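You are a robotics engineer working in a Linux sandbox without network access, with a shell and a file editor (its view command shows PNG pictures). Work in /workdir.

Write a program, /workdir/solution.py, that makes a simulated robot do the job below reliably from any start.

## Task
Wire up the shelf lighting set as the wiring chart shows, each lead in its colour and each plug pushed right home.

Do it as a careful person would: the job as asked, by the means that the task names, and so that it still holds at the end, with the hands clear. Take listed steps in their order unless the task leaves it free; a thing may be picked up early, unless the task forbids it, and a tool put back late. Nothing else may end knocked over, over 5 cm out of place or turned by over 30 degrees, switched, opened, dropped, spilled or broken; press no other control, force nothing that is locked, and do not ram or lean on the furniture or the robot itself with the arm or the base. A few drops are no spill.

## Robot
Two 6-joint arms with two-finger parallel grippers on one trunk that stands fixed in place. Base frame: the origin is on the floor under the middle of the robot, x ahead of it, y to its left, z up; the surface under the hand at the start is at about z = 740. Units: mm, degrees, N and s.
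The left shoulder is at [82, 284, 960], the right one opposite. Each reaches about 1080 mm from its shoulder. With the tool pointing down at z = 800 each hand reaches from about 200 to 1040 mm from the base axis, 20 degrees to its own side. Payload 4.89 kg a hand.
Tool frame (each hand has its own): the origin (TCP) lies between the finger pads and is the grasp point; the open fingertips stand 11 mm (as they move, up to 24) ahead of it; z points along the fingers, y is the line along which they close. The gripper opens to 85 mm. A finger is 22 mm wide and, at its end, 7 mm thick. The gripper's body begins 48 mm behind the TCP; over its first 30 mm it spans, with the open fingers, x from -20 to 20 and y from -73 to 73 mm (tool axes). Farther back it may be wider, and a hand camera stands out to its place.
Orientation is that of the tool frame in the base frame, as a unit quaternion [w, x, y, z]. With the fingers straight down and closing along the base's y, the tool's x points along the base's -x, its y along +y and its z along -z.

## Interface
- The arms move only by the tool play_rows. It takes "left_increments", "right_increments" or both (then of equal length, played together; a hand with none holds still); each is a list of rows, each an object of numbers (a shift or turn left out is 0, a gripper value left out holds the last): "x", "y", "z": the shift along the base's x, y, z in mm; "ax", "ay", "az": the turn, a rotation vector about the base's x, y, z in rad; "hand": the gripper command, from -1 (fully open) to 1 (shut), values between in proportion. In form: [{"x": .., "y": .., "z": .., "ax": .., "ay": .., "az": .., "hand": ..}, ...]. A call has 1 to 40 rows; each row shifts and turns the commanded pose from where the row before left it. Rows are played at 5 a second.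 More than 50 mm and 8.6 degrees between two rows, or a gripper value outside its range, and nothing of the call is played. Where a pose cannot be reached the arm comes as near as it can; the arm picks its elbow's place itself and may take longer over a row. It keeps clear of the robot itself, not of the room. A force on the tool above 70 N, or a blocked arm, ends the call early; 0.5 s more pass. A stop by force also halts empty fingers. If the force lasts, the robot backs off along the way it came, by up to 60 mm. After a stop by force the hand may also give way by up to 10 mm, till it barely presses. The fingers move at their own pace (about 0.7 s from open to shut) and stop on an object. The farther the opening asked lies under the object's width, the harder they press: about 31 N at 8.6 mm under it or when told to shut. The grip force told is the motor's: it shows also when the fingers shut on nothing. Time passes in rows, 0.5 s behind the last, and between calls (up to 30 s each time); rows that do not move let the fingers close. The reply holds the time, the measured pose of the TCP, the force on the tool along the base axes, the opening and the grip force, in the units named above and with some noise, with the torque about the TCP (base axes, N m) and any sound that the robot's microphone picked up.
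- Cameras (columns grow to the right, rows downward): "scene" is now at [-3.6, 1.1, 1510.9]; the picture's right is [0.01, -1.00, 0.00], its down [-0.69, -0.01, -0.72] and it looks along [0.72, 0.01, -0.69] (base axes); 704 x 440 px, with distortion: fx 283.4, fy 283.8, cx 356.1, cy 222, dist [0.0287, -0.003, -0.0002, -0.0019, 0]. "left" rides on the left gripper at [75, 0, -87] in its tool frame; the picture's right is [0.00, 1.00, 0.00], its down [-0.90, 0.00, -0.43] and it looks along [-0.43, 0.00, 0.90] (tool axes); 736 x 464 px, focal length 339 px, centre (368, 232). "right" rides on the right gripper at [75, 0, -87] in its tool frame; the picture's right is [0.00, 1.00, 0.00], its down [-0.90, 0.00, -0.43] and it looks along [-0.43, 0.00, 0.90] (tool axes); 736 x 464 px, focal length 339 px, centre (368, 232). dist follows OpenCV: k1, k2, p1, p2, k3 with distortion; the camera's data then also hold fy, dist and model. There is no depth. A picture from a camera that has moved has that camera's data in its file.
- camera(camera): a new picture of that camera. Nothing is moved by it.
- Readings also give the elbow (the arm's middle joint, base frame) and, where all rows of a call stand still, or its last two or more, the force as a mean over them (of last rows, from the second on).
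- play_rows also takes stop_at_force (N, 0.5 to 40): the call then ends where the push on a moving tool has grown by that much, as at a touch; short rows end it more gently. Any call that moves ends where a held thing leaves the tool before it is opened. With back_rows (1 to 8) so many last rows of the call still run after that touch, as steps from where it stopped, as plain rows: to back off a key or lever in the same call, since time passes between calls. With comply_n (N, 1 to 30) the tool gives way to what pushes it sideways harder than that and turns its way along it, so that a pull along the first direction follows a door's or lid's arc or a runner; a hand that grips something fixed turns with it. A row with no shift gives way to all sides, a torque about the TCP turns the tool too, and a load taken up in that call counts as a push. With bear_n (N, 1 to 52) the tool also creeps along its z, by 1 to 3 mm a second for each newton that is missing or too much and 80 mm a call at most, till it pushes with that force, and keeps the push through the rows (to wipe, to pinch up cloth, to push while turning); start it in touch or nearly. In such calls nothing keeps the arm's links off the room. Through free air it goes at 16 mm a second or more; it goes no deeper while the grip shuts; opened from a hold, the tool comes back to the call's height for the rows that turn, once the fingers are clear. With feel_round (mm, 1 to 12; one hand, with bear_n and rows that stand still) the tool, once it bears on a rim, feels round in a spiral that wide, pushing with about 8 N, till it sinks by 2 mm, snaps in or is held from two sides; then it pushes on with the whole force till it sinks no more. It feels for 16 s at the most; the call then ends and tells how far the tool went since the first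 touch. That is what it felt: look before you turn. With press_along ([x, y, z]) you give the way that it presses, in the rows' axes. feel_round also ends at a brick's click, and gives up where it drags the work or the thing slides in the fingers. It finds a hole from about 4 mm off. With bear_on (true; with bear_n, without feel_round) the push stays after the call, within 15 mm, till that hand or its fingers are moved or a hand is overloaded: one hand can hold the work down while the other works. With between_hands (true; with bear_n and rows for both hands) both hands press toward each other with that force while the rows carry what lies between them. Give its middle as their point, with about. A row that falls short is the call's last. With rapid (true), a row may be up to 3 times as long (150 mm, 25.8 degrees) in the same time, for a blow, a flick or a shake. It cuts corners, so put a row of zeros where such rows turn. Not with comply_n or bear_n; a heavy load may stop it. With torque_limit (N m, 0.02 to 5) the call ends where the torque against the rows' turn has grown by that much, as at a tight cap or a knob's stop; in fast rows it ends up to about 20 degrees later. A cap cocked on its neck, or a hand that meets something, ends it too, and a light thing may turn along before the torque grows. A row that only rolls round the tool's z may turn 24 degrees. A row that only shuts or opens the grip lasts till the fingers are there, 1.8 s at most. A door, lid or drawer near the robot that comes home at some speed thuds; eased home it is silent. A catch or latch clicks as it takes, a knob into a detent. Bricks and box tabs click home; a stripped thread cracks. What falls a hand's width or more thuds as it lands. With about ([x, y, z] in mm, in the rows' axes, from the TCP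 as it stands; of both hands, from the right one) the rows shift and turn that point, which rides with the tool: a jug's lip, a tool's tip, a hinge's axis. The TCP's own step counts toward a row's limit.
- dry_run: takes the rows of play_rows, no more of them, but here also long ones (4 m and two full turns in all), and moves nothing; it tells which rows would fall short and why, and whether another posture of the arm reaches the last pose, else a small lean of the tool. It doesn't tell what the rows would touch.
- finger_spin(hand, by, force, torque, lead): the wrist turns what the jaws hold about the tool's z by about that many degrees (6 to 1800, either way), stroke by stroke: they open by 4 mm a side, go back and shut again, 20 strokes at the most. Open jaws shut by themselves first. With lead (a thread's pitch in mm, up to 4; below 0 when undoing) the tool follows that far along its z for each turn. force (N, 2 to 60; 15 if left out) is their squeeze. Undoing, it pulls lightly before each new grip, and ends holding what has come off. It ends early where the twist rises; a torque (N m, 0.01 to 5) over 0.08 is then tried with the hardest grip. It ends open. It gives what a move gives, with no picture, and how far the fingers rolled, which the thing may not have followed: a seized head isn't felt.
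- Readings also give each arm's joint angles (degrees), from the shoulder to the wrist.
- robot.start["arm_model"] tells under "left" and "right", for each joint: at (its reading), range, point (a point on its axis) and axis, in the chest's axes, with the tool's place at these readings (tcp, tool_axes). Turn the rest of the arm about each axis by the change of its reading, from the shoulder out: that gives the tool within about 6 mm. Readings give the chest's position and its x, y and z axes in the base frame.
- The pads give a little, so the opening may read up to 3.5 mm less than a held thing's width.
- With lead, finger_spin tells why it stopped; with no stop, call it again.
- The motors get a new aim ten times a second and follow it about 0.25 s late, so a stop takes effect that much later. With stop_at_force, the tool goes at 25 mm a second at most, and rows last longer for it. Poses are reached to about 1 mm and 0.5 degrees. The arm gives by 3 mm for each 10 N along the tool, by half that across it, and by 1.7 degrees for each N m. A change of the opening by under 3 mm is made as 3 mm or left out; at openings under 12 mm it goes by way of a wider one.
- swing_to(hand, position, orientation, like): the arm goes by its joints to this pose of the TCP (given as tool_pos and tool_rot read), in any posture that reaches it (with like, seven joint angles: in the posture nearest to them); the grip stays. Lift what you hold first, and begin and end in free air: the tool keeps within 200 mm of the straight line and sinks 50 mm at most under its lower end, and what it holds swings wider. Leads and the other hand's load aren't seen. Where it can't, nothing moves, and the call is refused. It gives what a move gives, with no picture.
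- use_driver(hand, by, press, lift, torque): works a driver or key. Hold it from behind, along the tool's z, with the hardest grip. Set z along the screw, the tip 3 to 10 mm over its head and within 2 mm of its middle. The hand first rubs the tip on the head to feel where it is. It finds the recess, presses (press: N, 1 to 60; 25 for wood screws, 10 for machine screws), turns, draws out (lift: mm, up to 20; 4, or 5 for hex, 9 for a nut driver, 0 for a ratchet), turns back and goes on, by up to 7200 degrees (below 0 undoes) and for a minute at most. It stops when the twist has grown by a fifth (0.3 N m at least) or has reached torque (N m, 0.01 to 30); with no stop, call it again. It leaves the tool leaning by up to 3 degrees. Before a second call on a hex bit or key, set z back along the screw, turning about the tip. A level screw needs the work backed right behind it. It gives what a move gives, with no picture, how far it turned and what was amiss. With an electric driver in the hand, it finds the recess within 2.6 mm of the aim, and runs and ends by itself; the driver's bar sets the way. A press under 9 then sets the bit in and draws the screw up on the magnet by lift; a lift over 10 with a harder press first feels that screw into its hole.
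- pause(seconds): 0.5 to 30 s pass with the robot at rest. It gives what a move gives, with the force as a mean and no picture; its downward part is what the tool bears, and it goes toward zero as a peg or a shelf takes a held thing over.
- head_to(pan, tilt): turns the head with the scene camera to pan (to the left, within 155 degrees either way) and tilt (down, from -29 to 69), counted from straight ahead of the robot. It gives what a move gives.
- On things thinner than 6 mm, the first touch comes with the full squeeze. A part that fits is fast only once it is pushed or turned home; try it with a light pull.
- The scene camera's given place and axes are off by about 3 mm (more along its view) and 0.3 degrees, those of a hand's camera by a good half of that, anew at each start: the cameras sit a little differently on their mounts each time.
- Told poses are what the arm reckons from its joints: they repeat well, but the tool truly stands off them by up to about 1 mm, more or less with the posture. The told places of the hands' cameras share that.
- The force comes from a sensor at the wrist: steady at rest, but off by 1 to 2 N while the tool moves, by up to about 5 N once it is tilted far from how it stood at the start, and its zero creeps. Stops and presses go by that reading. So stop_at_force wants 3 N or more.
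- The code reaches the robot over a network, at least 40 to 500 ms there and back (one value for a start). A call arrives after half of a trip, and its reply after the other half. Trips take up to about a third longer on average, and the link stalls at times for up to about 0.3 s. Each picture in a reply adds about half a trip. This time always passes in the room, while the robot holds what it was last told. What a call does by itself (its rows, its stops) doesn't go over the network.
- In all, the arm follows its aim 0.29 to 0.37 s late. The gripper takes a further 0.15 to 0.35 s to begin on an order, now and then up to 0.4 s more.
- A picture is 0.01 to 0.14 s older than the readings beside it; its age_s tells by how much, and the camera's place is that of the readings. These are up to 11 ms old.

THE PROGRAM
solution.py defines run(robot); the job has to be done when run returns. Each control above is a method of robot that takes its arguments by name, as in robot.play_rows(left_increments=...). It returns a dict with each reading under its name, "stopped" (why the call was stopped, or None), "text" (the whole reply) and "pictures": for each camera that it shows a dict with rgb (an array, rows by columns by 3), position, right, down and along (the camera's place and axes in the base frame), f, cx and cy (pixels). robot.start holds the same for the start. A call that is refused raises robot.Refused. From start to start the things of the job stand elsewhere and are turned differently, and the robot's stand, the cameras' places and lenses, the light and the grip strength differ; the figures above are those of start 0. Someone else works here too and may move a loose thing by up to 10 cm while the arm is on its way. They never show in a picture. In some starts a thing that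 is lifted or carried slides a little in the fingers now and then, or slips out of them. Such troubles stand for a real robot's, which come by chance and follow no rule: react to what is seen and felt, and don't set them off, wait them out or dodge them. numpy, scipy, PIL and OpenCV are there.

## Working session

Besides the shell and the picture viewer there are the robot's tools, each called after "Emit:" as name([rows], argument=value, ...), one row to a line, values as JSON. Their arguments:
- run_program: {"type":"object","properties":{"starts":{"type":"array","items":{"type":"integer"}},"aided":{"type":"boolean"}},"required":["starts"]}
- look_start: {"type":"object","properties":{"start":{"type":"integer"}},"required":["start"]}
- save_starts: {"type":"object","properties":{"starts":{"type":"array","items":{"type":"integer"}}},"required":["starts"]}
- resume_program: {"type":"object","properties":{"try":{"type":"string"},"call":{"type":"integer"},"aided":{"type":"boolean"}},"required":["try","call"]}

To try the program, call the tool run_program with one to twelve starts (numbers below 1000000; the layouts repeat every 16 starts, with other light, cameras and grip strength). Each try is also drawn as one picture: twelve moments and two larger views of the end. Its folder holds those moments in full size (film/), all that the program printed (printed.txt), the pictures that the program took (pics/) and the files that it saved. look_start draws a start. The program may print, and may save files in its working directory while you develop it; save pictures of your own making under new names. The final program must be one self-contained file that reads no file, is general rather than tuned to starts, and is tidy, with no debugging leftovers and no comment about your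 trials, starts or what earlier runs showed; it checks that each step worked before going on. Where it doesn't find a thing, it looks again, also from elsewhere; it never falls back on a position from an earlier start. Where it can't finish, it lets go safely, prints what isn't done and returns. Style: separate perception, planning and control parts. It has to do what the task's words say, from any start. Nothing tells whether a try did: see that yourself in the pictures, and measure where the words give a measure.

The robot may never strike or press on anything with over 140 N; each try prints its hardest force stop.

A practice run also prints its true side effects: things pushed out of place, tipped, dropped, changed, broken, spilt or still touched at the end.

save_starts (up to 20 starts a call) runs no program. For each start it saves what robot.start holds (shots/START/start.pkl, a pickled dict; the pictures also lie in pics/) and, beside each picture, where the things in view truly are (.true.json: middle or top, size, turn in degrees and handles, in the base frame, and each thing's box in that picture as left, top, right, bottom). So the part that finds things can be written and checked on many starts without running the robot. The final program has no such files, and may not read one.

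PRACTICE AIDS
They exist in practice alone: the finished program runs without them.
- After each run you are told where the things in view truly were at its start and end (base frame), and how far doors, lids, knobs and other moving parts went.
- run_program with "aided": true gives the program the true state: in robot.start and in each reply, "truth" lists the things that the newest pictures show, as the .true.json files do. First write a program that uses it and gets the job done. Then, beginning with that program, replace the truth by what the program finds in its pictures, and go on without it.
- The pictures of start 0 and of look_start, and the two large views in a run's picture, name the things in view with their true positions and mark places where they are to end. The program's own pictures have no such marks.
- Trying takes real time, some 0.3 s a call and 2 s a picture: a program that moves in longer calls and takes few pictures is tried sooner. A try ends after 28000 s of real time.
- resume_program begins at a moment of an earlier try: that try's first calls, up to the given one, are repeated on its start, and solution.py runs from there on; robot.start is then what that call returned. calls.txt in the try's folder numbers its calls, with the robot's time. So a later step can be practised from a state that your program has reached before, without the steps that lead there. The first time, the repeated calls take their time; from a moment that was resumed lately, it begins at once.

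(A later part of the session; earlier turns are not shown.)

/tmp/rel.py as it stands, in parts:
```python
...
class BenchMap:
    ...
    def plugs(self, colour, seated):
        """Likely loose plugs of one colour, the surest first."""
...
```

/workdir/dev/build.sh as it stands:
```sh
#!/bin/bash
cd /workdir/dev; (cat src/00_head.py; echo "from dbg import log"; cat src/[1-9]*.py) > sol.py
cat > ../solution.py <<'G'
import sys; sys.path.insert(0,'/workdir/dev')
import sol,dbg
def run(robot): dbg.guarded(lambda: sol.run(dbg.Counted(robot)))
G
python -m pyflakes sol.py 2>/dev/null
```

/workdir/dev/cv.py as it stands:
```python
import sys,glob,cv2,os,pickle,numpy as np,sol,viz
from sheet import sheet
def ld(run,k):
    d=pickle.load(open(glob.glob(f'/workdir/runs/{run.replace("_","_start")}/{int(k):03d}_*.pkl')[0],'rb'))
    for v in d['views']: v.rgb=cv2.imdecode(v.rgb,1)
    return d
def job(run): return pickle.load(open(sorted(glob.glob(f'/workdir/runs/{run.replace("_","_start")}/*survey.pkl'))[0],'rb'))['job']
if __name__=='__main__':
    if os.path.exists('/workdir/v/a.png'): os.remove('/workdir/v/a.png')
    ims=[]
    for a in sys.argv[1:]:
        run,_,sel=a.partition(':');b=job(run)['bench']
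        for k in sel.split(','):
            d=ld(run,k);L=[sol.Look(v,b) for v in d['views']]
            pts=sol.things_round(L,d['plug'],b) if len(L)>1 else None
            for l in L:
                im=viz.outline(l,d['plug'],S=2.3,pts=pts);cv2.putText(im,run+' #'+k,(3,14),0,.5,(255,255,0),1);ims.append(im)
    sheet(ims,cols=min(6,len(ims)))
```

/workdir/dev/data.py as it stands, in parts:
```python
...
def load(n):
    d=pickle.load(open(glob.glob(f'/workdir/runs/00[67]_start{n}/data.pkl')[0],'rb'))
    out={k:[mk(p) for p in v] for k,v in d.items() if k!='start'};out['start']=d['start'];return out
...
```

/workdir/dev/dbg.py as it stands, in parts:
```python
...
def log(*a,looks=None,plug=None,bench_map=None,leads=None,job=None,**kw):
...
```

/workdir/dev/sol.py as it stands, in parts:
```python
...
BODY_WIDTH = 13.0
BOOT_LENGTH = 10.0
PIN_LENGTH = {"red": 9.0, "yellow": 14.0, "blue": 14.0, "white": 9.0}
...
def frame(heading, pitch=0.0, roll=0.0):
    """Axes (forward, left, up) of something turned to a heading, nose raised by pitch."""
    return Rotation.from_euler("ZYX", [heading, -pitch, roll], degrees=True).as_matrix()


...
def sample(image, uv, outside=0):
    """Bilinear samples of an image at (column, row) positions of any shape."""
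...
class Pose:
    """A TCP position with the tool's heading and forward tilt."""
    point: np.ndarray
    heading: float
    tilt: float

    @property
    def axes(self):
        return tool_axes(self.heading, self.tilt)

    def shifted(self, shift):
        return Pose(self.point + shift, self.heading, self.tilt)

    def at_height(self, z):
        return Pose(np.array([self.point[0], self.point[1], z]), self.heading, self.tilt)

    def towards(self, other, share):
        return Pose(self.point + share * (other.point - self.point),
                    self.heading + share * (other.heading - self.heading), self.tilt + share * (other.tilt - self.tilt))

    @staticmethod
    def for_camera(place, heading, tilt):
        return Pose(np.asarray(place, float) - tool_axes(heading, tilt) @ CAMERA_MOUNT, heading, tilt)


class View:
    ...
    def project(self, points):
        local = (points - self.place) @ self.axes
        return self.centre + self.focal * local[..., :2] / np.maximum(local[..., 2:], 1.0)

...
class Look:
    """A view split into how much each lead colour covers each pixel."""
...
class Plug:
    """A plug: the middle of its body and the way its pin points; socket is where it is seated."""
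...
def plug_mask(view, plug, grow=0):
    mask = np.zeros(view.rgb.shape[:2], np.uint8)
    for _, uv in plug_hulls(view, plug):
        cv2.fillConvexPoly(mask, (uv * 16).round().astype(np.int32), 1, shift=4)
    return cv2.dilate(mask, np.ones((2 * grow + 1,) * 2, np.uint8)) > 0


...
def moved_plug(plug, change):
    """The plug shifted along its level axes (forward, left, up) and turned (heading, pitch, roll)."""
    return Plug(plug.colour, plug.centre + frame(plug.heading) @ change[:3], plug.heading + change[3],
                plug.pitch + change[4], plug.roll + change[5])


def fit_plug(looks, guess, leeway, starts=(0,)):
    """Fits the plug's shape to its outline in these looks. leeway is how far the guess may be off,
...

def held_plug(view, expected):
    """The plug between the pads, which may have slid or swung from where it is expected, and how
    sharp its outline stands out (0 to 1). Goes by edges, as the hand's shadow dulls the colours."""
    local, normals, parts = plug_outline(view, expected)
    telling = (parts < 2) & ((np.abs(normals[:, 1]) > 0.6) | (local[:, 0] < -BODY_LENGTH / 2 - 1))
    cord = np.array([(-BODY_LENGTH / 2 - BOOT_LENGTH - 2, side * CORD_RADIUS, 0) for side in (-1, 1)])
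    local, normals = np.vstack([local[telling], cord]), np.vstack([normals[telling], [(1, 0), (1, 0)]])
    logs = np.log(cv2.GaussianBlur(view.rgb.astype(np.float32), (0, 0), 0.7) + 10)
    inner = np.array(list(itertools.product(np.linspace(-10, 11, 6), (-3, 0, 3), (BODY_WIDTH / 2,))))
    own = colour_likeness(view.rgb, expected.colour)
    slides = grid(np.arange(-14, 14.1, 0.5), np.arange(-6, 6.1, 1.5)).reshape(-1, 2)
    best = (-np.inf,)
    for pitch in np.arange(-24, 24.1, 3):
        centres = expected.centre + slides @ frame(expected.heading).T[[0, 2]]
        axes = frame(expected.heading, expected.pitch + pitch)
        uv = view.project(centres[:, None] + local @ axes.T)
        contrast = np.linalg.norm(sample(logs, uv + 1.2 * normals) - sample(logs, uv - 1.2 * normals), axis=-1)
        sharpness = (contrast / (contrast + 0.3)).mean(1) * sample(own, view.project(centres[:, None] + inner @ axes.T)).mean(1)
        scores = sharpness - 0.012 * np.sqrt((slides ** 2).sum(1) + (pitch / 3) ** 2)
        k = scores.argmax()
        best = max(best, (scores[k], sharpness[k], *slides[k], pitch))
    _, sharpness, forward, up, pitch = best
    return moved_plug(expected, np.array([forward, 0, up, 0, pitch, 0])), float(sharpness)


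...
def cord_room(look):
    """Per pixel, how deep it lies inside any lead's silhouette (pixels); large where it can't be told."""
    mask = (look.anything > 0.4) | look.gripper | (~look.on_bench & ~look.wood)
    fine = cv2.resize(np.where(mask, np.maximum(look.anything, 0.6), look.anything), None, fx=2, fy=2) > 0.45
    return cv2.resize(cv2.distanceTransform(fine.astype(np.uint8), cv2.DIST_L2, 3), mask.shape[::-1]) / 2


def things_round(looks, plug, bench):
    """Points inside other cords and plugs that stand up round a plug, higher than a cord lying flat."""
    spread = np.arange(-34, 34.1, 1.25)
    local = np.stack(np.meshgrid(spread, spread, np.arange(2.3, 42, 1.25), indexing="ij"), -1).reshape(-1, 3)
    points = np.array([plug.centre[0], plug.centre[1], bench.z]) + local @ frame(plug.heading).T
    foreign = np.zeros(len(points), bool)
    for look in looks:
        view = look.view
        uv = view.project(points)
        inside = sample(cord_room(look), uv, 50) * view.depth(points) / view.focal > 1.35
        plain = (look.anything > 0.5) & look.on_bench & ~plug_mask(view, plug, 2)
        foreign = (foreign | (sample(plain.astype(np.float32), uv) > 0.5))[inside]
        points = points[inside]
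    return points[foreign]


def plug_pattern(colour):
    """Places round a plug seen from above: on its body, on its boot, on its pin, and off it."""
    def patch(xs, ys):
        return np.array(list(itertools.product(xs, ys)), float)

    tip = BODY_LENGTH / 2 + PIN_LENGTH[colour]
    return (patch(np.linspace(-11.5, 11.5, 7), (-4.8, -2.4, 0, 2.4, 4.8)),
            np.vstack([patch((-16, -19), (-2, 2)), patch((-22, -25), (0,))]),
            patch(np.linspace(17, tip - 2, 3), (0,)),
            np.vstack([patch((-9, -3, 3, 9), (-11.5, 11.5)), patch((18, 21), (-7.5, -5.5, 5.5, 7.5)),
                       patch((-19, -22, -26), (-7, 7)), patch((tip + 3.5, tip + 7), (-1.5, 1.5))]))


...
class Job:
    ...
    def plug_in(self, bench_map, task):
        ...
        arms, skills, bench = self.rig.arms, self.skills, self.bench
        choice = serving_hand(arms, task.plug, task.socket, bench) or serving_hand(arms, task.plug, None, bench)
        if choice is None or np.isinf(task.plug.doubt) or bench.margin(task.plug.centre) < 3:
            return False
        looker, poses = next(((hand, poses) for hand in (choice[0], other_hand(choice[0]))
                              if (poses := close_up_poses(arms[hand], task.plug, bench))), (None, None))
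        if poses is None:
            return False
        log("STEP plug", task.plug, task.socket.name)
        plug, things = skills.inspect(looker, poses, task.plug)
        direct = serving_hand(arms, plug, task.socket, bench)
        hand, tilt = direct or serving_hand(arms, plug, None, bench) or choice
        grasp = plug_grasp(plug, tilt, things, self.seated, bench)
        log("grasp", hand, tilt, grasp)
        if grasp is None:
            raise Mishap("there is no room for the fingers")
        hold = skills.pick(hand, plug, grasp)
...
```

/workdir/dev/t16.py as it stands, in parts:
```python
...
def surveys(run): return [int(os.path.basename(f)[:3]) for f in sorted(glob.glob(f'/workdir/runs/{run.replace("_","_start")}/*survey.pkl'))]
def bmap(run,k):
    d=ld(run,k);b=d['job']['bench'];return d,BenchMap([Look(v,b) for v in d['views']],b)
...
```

View /workdir/v/a.png

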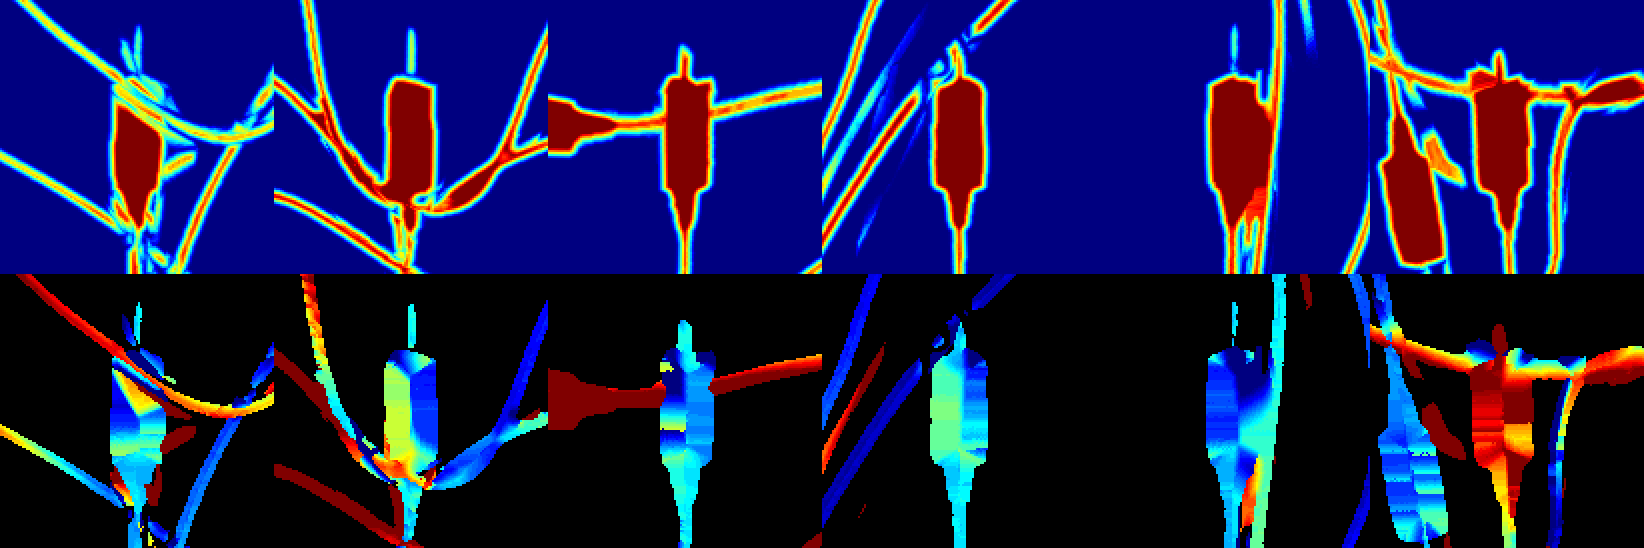

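```bash
cd /workdir; python - <<'E'
import json,glob
for f in sorted(glob.glob('shots/3/pics/*.true.json')):
    d=json.load(open(f)); d=d if isinstance(d,list) else d.get('things',d)
    print(f,[ (t['name']) for t in d])
E
cat runs/014_start3/printed.txt; sed -n 80,274p dev/src/20_setup_vision.py
```

```text
shots/3/pics/000_left.true.json ['red lead', 'red plug', 'red plug', 'yellow lead', 'yellow plug', 'yellow plug', 'blue lead', 'blue plug', 'blue plug', 'white lead', 'white plug', 'white plug', 'white lead', 'white plug', 'white plug', 'white lead']
shots/3/pics/000_right.true.json ['red lead', 'red plug', 'red plug', 'yellow lead', 'yellow plug', 'yellow plug', 'blue lead', 'blue plug', 'blue plug', 'white lead', 'white plug', 'white plug', 'white lead', 'white plug', 'white plug', 'white lead']
shots/3/pics/000_scene.true.json ['red lead', 'red plug', 'red plug', 'yellow lead', 'yellow plug', 'yellow plug', 'blue lead', 'blue plug', 'blue plug', 'white lead', 'white plug', 'white plug', 'white lead', 'white plug', 'white plug', 'white lead']
done 7, not done 0
    dy, dx = np.mgrid[-reach:reach + 1, -reach:reach + 1] * step
    radius, angle = np.hypot(dx, dy), np.arctan2(dy, dx)

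    def mean_over(image, weight, factor=1.0):
        return cv2.filter2D(image, -1, (weight * factor / weight.sum()).astype(np.float32))

    def roundness(weight):
        return np.maximum(mean_over(cos2, weight, np.cos(2 * angle)) + mean_over(sin2, weight, np.sin(2 * angle)), 0)

    rim, hole = np.exp(-0.5 * ((radius - RING_RADIUS) / 0.6) ** 2), np.exp(-0.5 * ((radius - 3.0) / 0.7) ** 2)
    quarters = np.array([roundness(rim * np.maximum(np.cos(angle - turn), 0) ** 4)
                         for turn in np.arange(4) * math.pi / 2])
    bright = logs.max(-1)
    ring = 1.0 * (np.abs(radius - 5.5) < 0.7)
    level = mean_over(bright, ring)
    spread = np.sqrt(np.maximum(mean_over(bright ** 2, ring) - level ** 2, 0))
    dark_hole = np.clip((level - mean_over(bright, 1.0 * (radius < 1.3))) / 0.2, 0.3, 1)
    return np.sqrt((quarters.min(0) + quarters.mean(0)) / 2 * roundness(hole)) * dark_hole / (1 + (spread / 0.2) ** 2)


def peak_offset(values):
    """Where between three samples their parabola peaks."""
    bend = values[0] - 2 * values[1] + values[2]
    return 0.0 if bend >= 0 else float(np.clip(0.5 * (values[0] - values[2]) / bend, -0.5, 0.5))


def ring_peaks(picture, places, step, least):
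    """(response, place) of the rings in a square-on picture."""
    response = ring_response(picture, step)
    peaks = (response == ndimage.maximum_filter(response, round(16 / step))) & (response > least)
    found = []
    for i, j in np.argwhere(peaks[1:-1, 1:-1]) + 1:
        place = (places[i, j] + peak_offset(response[i - 1:i + 2, j]) * (places[i + 1, j] - places[i, j])
                 + peak_offset(response[i, j - 1:j + 2]) * (places[i, j + 1] - places[i, j]))
        found.append((float(response[i, j]), place))
    return found


def rings_in_view(view, socket_z):
    """Sockets that a picture shows, as (response, place), trying several distances to the faces."""
    leftward, step, best = np.array([0.0, 1.0, 0.0]), 0.6, []
    for distance in (110, 135, 160, 185, 215, 250):
        point = np.array([view.place[0] + distance, view.place[1], socket_z])
        picture, places = face_picture(view, point, leftward, 1.15 * distance, 24, 24, step)
        rings = ring_peaks(picture, places, step, 0.55)
        if sum(r for r, _ in rings) > sum(r for r, _ in best):
            best = rings
    return [(r, view.on_plane(view.project(p), socket_z * UP, UP)) for r, p in best]


def socket_from(view, point, leftward):
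    """Reads a socket's colour, the shade of its box and the letter over it."""
    step = 0.4
    picture, places = face_picture(view, point, leftward, 14, 12, 26, step)
    radius = np.linalg.norm(places - point, axis=-1)
    ring = np.median(picture[(radius > 4.8) & (radius < 6.5)], axis=0) + 4
    face = np.median(picture[(radius > 9) & (radius < 12) & (places[..., 2] < point[2] + 5)], axis=0) + 4
    red, blue = math.log(ring[0] / ring[1]), math.log(ring[2] / ring[1])
    colour = "red" if red > 0.5 else "yellow" if blue < -0.65 else "blue" if blue - red > 0.5 else "white"
    grey = picture.mean(-1)[:round(18 / step)]
    letters = glyphs(1 - grey / np.maximum(np.percentile(grey, 85, axis=1, keepdims=True), 1), 8 / step, 17 / step)
    glyph = min(letters, key=lambda g: abs(g[0][0] - grey.shape[1] / 2))[1] if letters else None
    return Socket(point, colour, bool(face.mean() < 55 and face.max() < 0.75 * ring.max()), glyph)


def find_row(views, bench_z):
    """All sockets that the pictures show, from left to right, or None."""
    socket_z = bench_z + SOCKET_HEIGHT
    seen = [(response, place, view) for view in views for response, place in rings_in_view(view, socket_z)]
    if len(seen) < 4:
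        return None
    places = np.array([place for _, place, _ in seen])
    lines = [np.polyfit([a[1], b[1]], [a[0], b[0]], 1) for a, b in itertools.combinations(places, 2)
             if abs(a[1] - b[1]) > 100]
    if not lines:
        return None
    inside = max((np.abs(np.polyval(line, places[:, 1]) - places[:, 0]) < 5 for line in lines), key=np.sum)
    line = np.polyfit(places[inside, 1], places[inside, 0], 1)
    row = Row(places[inside].mean(0), -math.degrees(math.atan(line[0])), [])
    seen = [(view.on_plane(view.project(place), row.middle, row.inward), view)
            for (_, place, view), keep in zip(seen, inside) if keep]
    for place, view in sorted(seen, key=lambda s: abs(s[0][1] - s[1].place[1])):
        if all(np.linalg.norm(place - socket.point) > 15 for socket in row.sockets):
            socket = socket_from(view, place, row.leftward)
            socket.point = np.array([place[0], place[1], socket_z])
            row.sockets.append(socket)
    row.sockets.sort(key=lambda socket: -socket.point[1])
    row.middle = (row.sockets[0].point + row.sockets[-1].point) / 2
    return row


def socket_in_view(view, expected, row):
    """Where a picture shows the socket on its face, near the expected place, or None."""
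    step = 0.35
    picture, places = face_picture(view, expected, row.leftward, 18, 18, 18, step)
    rings = [r for r in ring_peaks(picture, places, step, 0.45) if np.linalg.norm(r[1] - expected) < 6]
    return max(rings, key=lambda ring: ring[0])[1] if rings else None


GLYPH_SIZE = 24


def normal_glyph(ink):
    glyph = cv2.GaussianBlur(cv2.resize(ink, (GLYPH_SIZE, GLYPH_SIZE), interpolation=cv2.INTER_AREA), (0, 0), 1.3)
    glyph = glyph - glyph.mean()
    return glyph / (np.linalg.norm(glyph) + 1e-9)


def glyphs(ink, lowest, highest):
    """(middle, normalised picture) of each blot of ink that is as high as a letter."""
    _, labels, boxes, middles = cv2.connectedComponentsWithStats((ink > 0.55 * np.percentile(ink, 98)).astype(np.uint8))
    return [(middles[k], normal_glyph((ink * (labels == k))[y:y + h, x:x + w].astype(np.float32)))
            for k, (x, y, w, h, _) in enumerate(boxes) if k and lowest <= h <= highest and 0.5 * h <= w <= 1.4 * h]


def drawn_letters():
    """Plain sans-serif A, B, C and D."""
    def arc(x, y, rx, ry, first, last):
        angles = np.radians(np.linspace(first, last, 20))
        return list(zip(x + rx * np.cos(angles), y + ry * np.sin(angles)))

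    strokes = {"A": [[(8, 96), (50, 4), (92, 96)], [(24, 68), (76, 68)]],
               "B": [[(10, 7)] + arc(58, 28, 26, 21, -90, 90) + [(10, 49)],
                     [(10, 7), (10, 93)] + arc(60, 71, 30, 22, 90, -90)],
               "C": [arc(52, 50, 43, 43, 35, 325)],
               "D": [[(10, 7), (10, 93)] + arc(42, 50, 48, 43, 90, -90) + [(10, 7)]]}
    letters = []
    for letter in LETTERS:
        canvas = np.zeros((100, 100), np.uint8)
        cv2.polylines(canvas, [np.array(s).round().astype(np.int32) for s in strokes[letter]], False, 1, 15)
        letters.append(normal_glyph(canvas.astype(np.float32)))
    return letters


def read_letters(found):
    """The order of A to D that fits these glyphs best, or None where they don't fit."""
    if len(found) != len(LETTERS) or any(glyph is None for glyph in found):
        return None
    fit = np.array([[float((glyph * letter).sum()) for letter in drawn_letters()] for glyph in found])
    rows, columns = linear_sum_assignment(-fit)
    if fit[rows, columns].min() < 0.55 or (fit.argmax(1) != columns).sum() > 1:
        return None
    return [LETTERS[k] for k in columns]


def chart_bars(view):
    """The coloured lines of the chart from top to bottom: (colour, left end, right end), in an
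    upright copy of the picture, which is returned too."""
    picture = np.ascontiguousarray(view.rgb[::-1, ::-1])
    logs = np.log(cv2.GaussianBlur(picture.astype(np.float32), (0, 0), 0.8) + 8)
    paper = cv2.morphologyEx(logs, cv2.MORPH_CLOSE, np.ones((21, 1), np.uint8))
    tint = logs - paper
    red, blue = tint[..., 0] - tint[..., 1], tint[..., 2] - tint[..., 1]
    masks = {"red": (red > 0.45) & (blue > -0.3), "yellow": (blue < -0.4) & (red < 0.45), "blue": blue - red > 0.45}
    options = []
    for colour, mask in masks.items():
        mask = cv2.morphologyEx(mask.astype(np.uint8), cv2.MORPH_CLOSE, np.ones((3, 5), np.uint8))
        _, labels, boxes, _ = cv2.connectedComponentsWithStats(mask)
        bars = []
        for k, (x, _, w, _, area) in enumerate(boxes):
            if k and w > 60 and area < 0.1 * w * w:
                rows, columns = np.nonzero(labels == k)
                line = np.polyfit(columns, rows, 1)
                bars.append((colour, np.array([x, np.polyval(line, x)]), np.array([x + w, np.polyval(line, x + w)])))
        options.append(bars)
    for bars in itertools.product(*options):
        bars = sorted(bars, key=lambda bar: bar[2][1])
        length = np.linalg.norm(bars[1][2] - bars[1][1])
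        steps = np.diff([np.r_[bar[1], bar[2]] for bar in bars], axis=0)
        if np.abs(steps[1] - steps[0]).max() < 0.05 * length and 0.1 * length < steps[0, 3] < 0.35 * length:
            return bars, picture
    return None, picture


def read_chart(view):
    """The lights' letters for channels 1 to 4, or None where the picture doesn't show them well."""
    bars, picture = chart_bars(view)
    if bars is None:
        return None
    grey = picture.astype(np.float32).mean(-1)
    start, down, across = bars[2][2], bars[2][2] - bars[1][2], bars[2][2] - bars[2][1]
    found = []
    for _ in LETTERS:
        start = start + down
        offsets = grid(np.linspace(-0.6, 0.6, 60), np.arange(220) * 0.004)
        cell = sample(grey, start + offsets[..., :1] * down + offsets[..., 1:] * across, 255)
        ink = 1 - cell / cv2.morphologyEx(cell, cv2.MORPH_CLOSE, np.ones((15, 15), np.uint8)).clip(1)
        word = sorted((g for g in glyphs(ink, 15, 32) if abs(g[0][1] - 30) < 15), key=lambda g: g[0][0])
        if len(word) < 3 or word[-1][0][0] < 142:
            return None
        (column, line), letter = word[-1]
        found.append(letter)
        miss = (line - 29.5) / 50
        start, down, across = start + miss * down, down * (1 + 0.5 * miss), across * column / 162
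    return read_letters(found)
```

```bash
cd /workdir/dev; cp -r src src_v2; python - <<'E'
import re
def sub(path,old,new,count=1):
    s=open(path).read()
    assert s.count(old)>=1,(path,old[:60])
    open(path,'w').write(s.replace(old,new,count))
V='src/30_lead_vision.py';P='src/40_planning.py';S='src/60_skills.py';J='src/70_job.py';H='src/00_head.py'
sub(H,"BOOT_LENGTH = 10.0","BODY_DIAGONAL = 18.2\nBOOT_LENGTH = 10.0")
# plug location, however it lies
sub(V,"def held_plug(view, expected):",'''def locate_plug(looks, guess):
    """The plug near a guess, whether it lies flat, on its edge or on top of cords; and the fit's quality."""
    leeway = (6, 4, 3, 8, 6, 10)
    best = fit_plug(looks, guess, leeway, starts=(0, 4, -4, 9, -9, 14, -14))
    for up, roll in ((2.5, 45), (2, 22), (2, -22), (7, 0), (9, 45), (14, 0), (15, 45)):
        if best[1] < 0.85:
            other = fit_plug(looks, moved_plug(guess, np.array([0, 0, up, 0, 0, roll])), leeway, starts=(0, 6, -6))
            best = other if other[1] > best[1] + 0.04 else best
    return best


def held_plug(view, expected):''')
sub(V,'''    @property
    def tail(self):''','''    @property
    def width(self):
        """Its body's width from side to side, which grows as it stands on an edge."""
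        return BODY_WIDTH + (BODY_DIAGONAL - BODY_WIDTH) * abs(math.sin(math.radians(2 * self.roll)))

    @property
    def tail(self):''')
s=open(V).read()
a=s.index("def things_round(");b=s.index("def plug_pattern(")
s=s[:a]+'''def things_round(looks, plug, bench):
    """Points in the core of other cords and plugs round a plug, higher than that of a cord lying flat."""
    spread = np.arange(-34, 34.1, 1.25)
    local = np.stack(np.meshgrid(spread, spread, np.arange(1.05, 42, 1.25), indexing="ij"), -1)
    points = np.array([plug.centre[0], plug.centre[1], bench.z]) + local @ frame(plug.heading).T
    depth, foreign = np.inf, False
    for look in looks:
        view = look.view
        uv = view.project(points)
        depth = np.minimum(depth, sample(cord_room(look), uv, 50) * view.depth(points) / view.focal)
        plain = (look.anything > 0.5) & look.on_bench & ~plug_mask(view, plug, 2)
        foreign = foreign | (sample(plain.astype(np.float32), uv) > 0.5)
    core = depth > np.clip(ndimage.maximum_filter(depth, 5) - 0.6, 0.9, 1.35)
    return points[foreign & core & (local[..., 2] > 2)]


'''+s[b:]
open(V,'w').write(s)
E
./build.sh; cat > t20.py <<'E'
import sol,numpy as np,glob,os,sys,time,re
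from sol import *
from cv import ld,job
np.set_printoptions(precision=1,suppress=True,linewidth=200)
for run in sys.argv[1:]:
    b=job(run)['bench'];log=open(f'/workdir/runs/{run.replace("_","_start")}/log.txt').read().splitlines()
    for i,l in enumerate(log):
        if '] inspect' in l:
            k=int(l.split('#')[1]);m=re.search(r'(\w+)\[([^\]]*)\] h(-?\d+)',log[i-1].split('STEP plug')[1])
            g=Plug(m[1],np.array(m[2].split(),float),float(m[3]))
            d=ld(run,k);L=[Look(v,b) for v in d['views']];t=time.time();p,q=locate_plug(L,g);o=d['plug']
            gr=next((x.split()[2] for x in log[i:i+5] if 'gripped' in x),'-')
            if np.linalg.norm(p.centre-o.centre)>1 or abs(p.roll-o.roll)>8 or gr not in '-' and float(gr)>15:
                print(run,k,'old',o.centre,round(o.pitch),round(o.roll),l.split('quality')[1][:6],'new',p.centre,round(p.pitch),round(p.roll),'%.2f'%q,'grip',gr,'%.1fs'%(time.time()-t),flush=True)
E
python t20.py 014_1 014_3 014_8 014_9 & python t20.py 014_5 014_2 014_4 014_6; wait
```

```text
014_1 19 old [ 809.5 -100.8  755.3] 4 1  0.15  new [ 808.5 -100.4  759.1] 15 -23 0.74 grip - 0.6s
014_1 23 old [ 757.2 -177.2  748.3] -1 1  0.70  new [ 757.2 -177.3  748.7] -1 43 0.92 grip 18.3 0.2s
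014_1 26 old [ 757.2 -177.8  748.5] -1 2  0.71  new [ 757.  -177.8  748.9] -1 42 0.91 grip - 0.2s
014_1 29 old [ 757.1 -177.8  748.1] -1 2  0.70  new [ 757.4 -178.   748.5] 0 43 0.90 grip - 0.2s
014_1 34 old [ 735.1 -373.9  748.9] -1 -9  0.71  new [ 735.  -373.9  749.2] -1 53 0.92 grip 18.0 0.2s
014_1 37 old [ 735.  -375.2  748.5] -1 -11  0.71  new [ 735.  -375.1  748.9] 0 54 0.90 grip 18.0 0.2s
014_1 42 old [ 742.1 -459.2  748.7] -1 -4  0.68  new [ 742.2 -459.2  749.1] 0 47 0.90 grip 18.3 0.2s
014_1 47 old [ 741.8 -459.9  748.3] -2 -3  0.68  new [ 741.9 -459.9  748.8] -1 47 0.87 grip - 0.2s
014_1 52 old [ 776.5 -541.8  747.9] -1 17  0.83  new [ 776.5 -541.8  748.2] 0 30 0.91 grip 13.3 0.2s
014_5 76 old [ 835.7 -229.   748.5] -1 -26  0.83  new [ 835.8 -228.8  748.8] 0 44 0.91 grip 18.3 0.2s
014_5 79 old [ 834.3 -188.8  746.9] -1 5  0.74  new [ 834.  -188.8  747.2] -1 72 0.79 grip 12.8 0.6s
014_5 83 old [ 823.2 -278.1  749. ] -1 -5  0.63  new [ 823.  -278.2  749.2] -1 49 0.83 grip - 0.6s
014_5 88 old [ 727.1 -302.4  750.6] -10 -8  0.61  new [ 727.4 -302.4  751. ] -9 52 0.79 grip 18.0 0.6s
014_5 93 old [ 658.5 -312.2  748.5] -1 -4  0.70  new [ 658.3 -312.2  748.9] 0 49 0.90 grip - 0.2s
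014_5 100 old [ 826.7 -129.3  746.8] 3 0  -0.36 new [ 825.4 -127.4  749.9] 4 40 -0.31 grip - 0.5s
014_3 54 old [685.2 380.3 748. ] 1 -14  0.73  new [685.2 380.4 748.5] 2 57 0.87 grip 13.3 0.2s
014_8 39 old [791.3   8.8 749. ] -3 -1  0.45  new [791.6   8.6 751.1] 4 4 0.49 grip - 0.6s
014_4 14 old [771.6 -59.9 747.3] -1 15  0.75  new [771.5 -59.9 747.7] 0 33 0.80 grip 13.6 0.6s
014_4 51 old [809.2 128.2 750.7] 0 5  0.75  new [809.4 128.5 751.2] 1 16 0.84 grip 13.6 0.7s
```

```bash
cd /workdir/dev; cat > t21.py <<'E'
from t16 import *
for run in sys.argv[1:]:
    for k in surveys(run):
        d=ld(run,k);j=d['job']
        want=8-sum(p.colour=='white' for p in j['seated'])
        if not want or want>6: continue
        d,m=bmap(run,k);C=m.plugs('white',j['seated'])[:want+3]
        out=[]
        for p in C:
            looks=[m.looks[i] for i in np.argsort(np.abs(m.stations-p.centre[1]))[:2]]
            f,q=max((fit_plug(looks,moved_plug(p,np.array([0,0,u,0,0,r])),(4,3,3,6,6,10)) for u,r in ((0,0),(2.5,45),(8,0))),key=lambda r:r[1])
            out.append('%.0f/%.2f'%(p.doubt,q))
        if len(C)!=want or any(p.doubt>2.5 for p in C): print(run,k,' '.join(out[:want]),'|',' '.join(out[want:]),flush=True)
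E
(python t21.py 014_5 014_2 014_6 014_9 > /tmp/a.txt & python t21.py 014_1 014_3 014_4 014_8 > /tmp/b.txt; wait); cat /tmp/a.txt /tmp/b.txt
```

```text
014_5 18 0/0.97 0/0.94 0/0.95 0/0.81 | 10/-0.15 16/-0.34 17/-0.17
014_5 22 0/0.95 0/0.95 0/0.81 | 16/-0.20 17/-0.19
014_5 26 0/0.91 0/0.86 | 14/-0.13 17/-0.24
014_5 30 1/0.81 | 19/-0.20
014_5 32 1/0.81 | 19/-0.13
014_5 34 3/0.17 | 3/0.68
014_5 36 2/0.74 | 3/0.53 13/-0.33 14/-0.14
014_5 38 2/0.81 | 3/0.36 13/-0.27 13/-0.17
014_5 40 3/0.24 | 3/0.78 12/0.09 14/-0.28
014_5 42 3/0.76 | 3/0.28 14/-0.11
014_5 44 3/0.23 | 3/0.76 14/-0.16 18/-0.12
014_5 46 2/0.84 | 7/-0.15 12/-0.03
014_5 48 2/0.85 | 7/-0.13 10/0.21 12/-0.20
014_5 50 1/0.85 | 7/-0.13 12/-0.13 17/-0.17
014_5 51 1/0.84 | 7/-0.16 12/-0.05 17/-0.19
014_5 55 1/0.83 | 9/-0.01 10/-0.34 13/0.13
014_5 59 1/0.86 | 10/-0.27 10/-0.23 12/0.01
014_5 63 1/0.85 | 10/-0.24 12/-0.11 12/0.13
014_5 67 3/0.73 | 6/-0.04 11/-0.01 18/-0.14
014_5 70 3/0.72 | 6/0.01 16/-0.08
014_5 72 3/0.73 | 9/0.06 17/-0.14
014_5 74 0/0.81 0/0.81 0/0.71 | 15/-0.28
014_5 75 0/0.76 0/0.84 0/0.80 | 11/-0.25
014_5 78 0/0.71 0/0.83 0/0.79 | 11/-0.28
014_5 82 0/0.87 3/0.69 | 9/-0.10 10/0.12 14/0.05
014_5 85 0/0.88 3/0.64 | 9/-0.07 10/0.13 14/0.05
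014_5 87 0/0.90 4/0.65 | 10/0.14 13/0.08 17/-0.49
014_5 90 0/0.90 4/0.65 | 12/0.07 15/-0.08 17/-0.44
014_5 92 0/0.94 4/0.65 | 10/0.05 13/-0.03
014_5 95 0/0.92 4/0.66 | 10/0.11 15/-0.05
014_5 97 3/0.69 5/0.62 | 6/0.24 18/0.01
014_5 99 4/0.71 6/0.44 | 8/0.07 13/-0.13 19/-0.07
014_5 101 5/0.32 6/0.45 | 9/0.09 12/-0.01 19/-0.05
014_5 103 2/0.59 3/0.59 | 10/0.07 10/-0.01 11/0.01
014_5 106 1/0.61 5/0.55 | 9/0.09 13/-0.32 15/-0.03
014_5 110 5/0.47 | 7/0.02 8/-0.18 10/-0.23
014_5 112 2/0.88 | 10/-0.04 11/-0.16 13/-0.31
014_2 25 0/0.93 0/0.91 | 16/-0.36 17/-0.34
014_2 29 0/0.86 | 14/-0.13 16/-0.33 17/-0.31
014_6 9 0/0.96 0/0.92 0/0.96 0/0.90 0/0.91 0/0.90 | 18/-0.19
014_6 10 0/0.94 0/0.94 0/0.93 0/0.93 0/0.89 0/0.88 | 18/-0.21
014_6 14 0/1.00 0/0.74 0/0.94 0/0.90 0/0.78 | 12/0.04 18/-0.22
014_6 15 0/0.97 0/0.95 0/0.79 0/0.92 0/0.83 | 12/0.01 18/-0.21
014_6 19 0/0.99 0/0.95 0/0.92 0/0.89 | 13/0.01 16/-0.28 17/-0.34
014_6 23 0/0.95 0/0.93 0/0.92 | 13/0.05 17/-0.34
014_6 27 0/0.95 0/0.92 | 13/0.06 18/-0.35
014_6 31 0/0.93 | 12/0.05 17/-0.36
014_9 11 0/0.91 0/0.95 0/0.92 0/0.93 0/0.93 0/0.90 | 11/-0.12
014_9 12 0/0.96 0/0.95 0/0.89 0/0.88 0/0.94 0/0.90 | 14/-0.31
014_9 16 0/0.94 0/0.90 0/0.92 0/0.95 0/0.88 | 11/0.08
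014_9 20 0/0.91 0/0.91 0/0.90 0/0.88 | 16/0.14
014_9 24 0/0.87 0/0.90 0/0.89 | 16/0.09
014_9 28 0/0.90 0/0.85 | 15/0.18
014_9 32 0/0.93 | 16/-0.21 16/0.17
014_1 9 0/0.93 0/0.92 0/0.90 0/0.88 0/0.94 1/0.94 | 13/0.11 14/-0.30 18/0.00
014_1 10 0/0.90 0/0.91 0/0.95 0/0.94 0/0.90 1/0.96 | 11/0.23 13/-0.27
014_1 14 0/0.92 0/0.95 0/0.88 0/0.95 1/0.91 | 11/0.23 13/-0.26
014_1 18 0/0.90 0/0.95 0/0.85 0/0.91 1/0.85 | 13/0.11 15/-0.15 16/-0.10
014_1 20 0/0.95 0/0.92 0/0.91 0/0.95 1/0.85 | 16/-0.32 16/-0.06
014_1 22 0/0.93 0/0.88 0/0.94 1/0.61 3/0.72 | 14/-0.04 14/-0.01 17/-0.06
014_1 25 0/0.93 0/0.95 0/0.95 1/0.62 3/0.73 | 14/-0.07 16/-0.20 17/-0.06
014_1 28 0/0.94 0/0.91 0/0.87 1/0.62 3/0.72 | 12/0.11 13/-0.06 18/-0.09
014_1 31 0/0.92 0/0.89 0/0.92 1/0.64 3/0.76 | 14/0.01 15/-0.11
014_1 33 0/0.91 0/0.89 0/1.00 0/0.92 1/0.85 | 18/-0.11
014_1 36 0/0.97 0/0.92 0/0.90 0/0.81 1/0.83 | 14/0.02 17/-0.15
014_1 39 0/0.95 0/0.93 0/1.00 0/0.91 1/0.85 | 18/-0.23
014_1 41 0/0.87 0/0.97 0/0.89 0/0.90 1/0.82 | 18/-0.13
014_1 44 0/0.95 0/0.90 0/0.95 0/0.79 1/0.71 | 17/-0.10
014_1 46 0/0.94 0/0.96 0/0.91 0/0.87 1/0.80 | 18/-0.13
014_1 49 0/0.92 0/0.94 0/0.90 0/0.92 1/0.85 | 18/-0.11
014_1 51 0/0.94 0/0.92 0/0.94 0/0.89 1/0.84 | 16/-0.27
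014_1 55 0/0.94 0/0.94 0/0.91 1/0.88 | 11/0.03 19/-0.35
014_1 59 0/0.91 0/0.88 2/0.82 | 11/0.01 14/0.07 18/-0.27
014_1 63 0/0.86 2/0.84 | 12/-0.03 18/-0.24
014_3 13 0/0.94 0/0.86 0/0.89 0/0.91 0/0.82 4/0.74 | 8/0.34 14/0.16
014_3 17 0/0.87 0/0.86 0/0.88 0/0.85 1/0.76 | 16/-0.08
014_3 21 0/0.91 0/0.87 0/0.89 2/0.22 | 11/0.05 13/0.37 14/-0.25
014_3 25 0/0.84 0/0.88 2/0.30 | 15/-0.18
014_3 29 0/0.88 3/0.26 | 14/-0.19 18/-0.04
014_3 33 0/0.96 | 16/-0.25
014_4 25 0/0.97 0/0.82 0/0.94 0/0.88 | 11/-0.40
014_4 29 0/0.95 0/0.79 0/0.90 | 8/-0.03 9/-0.04 12/0.01
014_4 30 0/0.56 0/0.89 0/0.89 | 8/0.01 9/-0.05 12/-0.20
014_4 32 0/0.92 0/0.75 0/0.89 | 8/0.10 8/0.07 12/-0.09
014_4 34 0/0.85 0/0.95 0/0.89 | 9/0.05
014_4 38 0/0.97 0/0.91 | 9/0.21 14/-0.15
014_4 42 0/0.91 | 9/0.22 14/-0.25
014_8 10 0/0.93 0/0.93 0/0.91 0/0.87 0/0.93 0/0.90 | 18/-0.05
014_8 18 0/0.95 0/0.86 0/0.94 0/0.93 | 16/-0.07 16/-0.20 17/-0.19
014_8 22 0/0.94 0/0.99 0/0.91 | 10/-0.02 15/-0.45 15/-0.31
014_8 26 0/0.90 0/0.91 | 12/-0.09 12/-0.17 17/-0.19
014_8 30 0/0.93 | 12/-0.08 13/-0.06 17/-0.23
```

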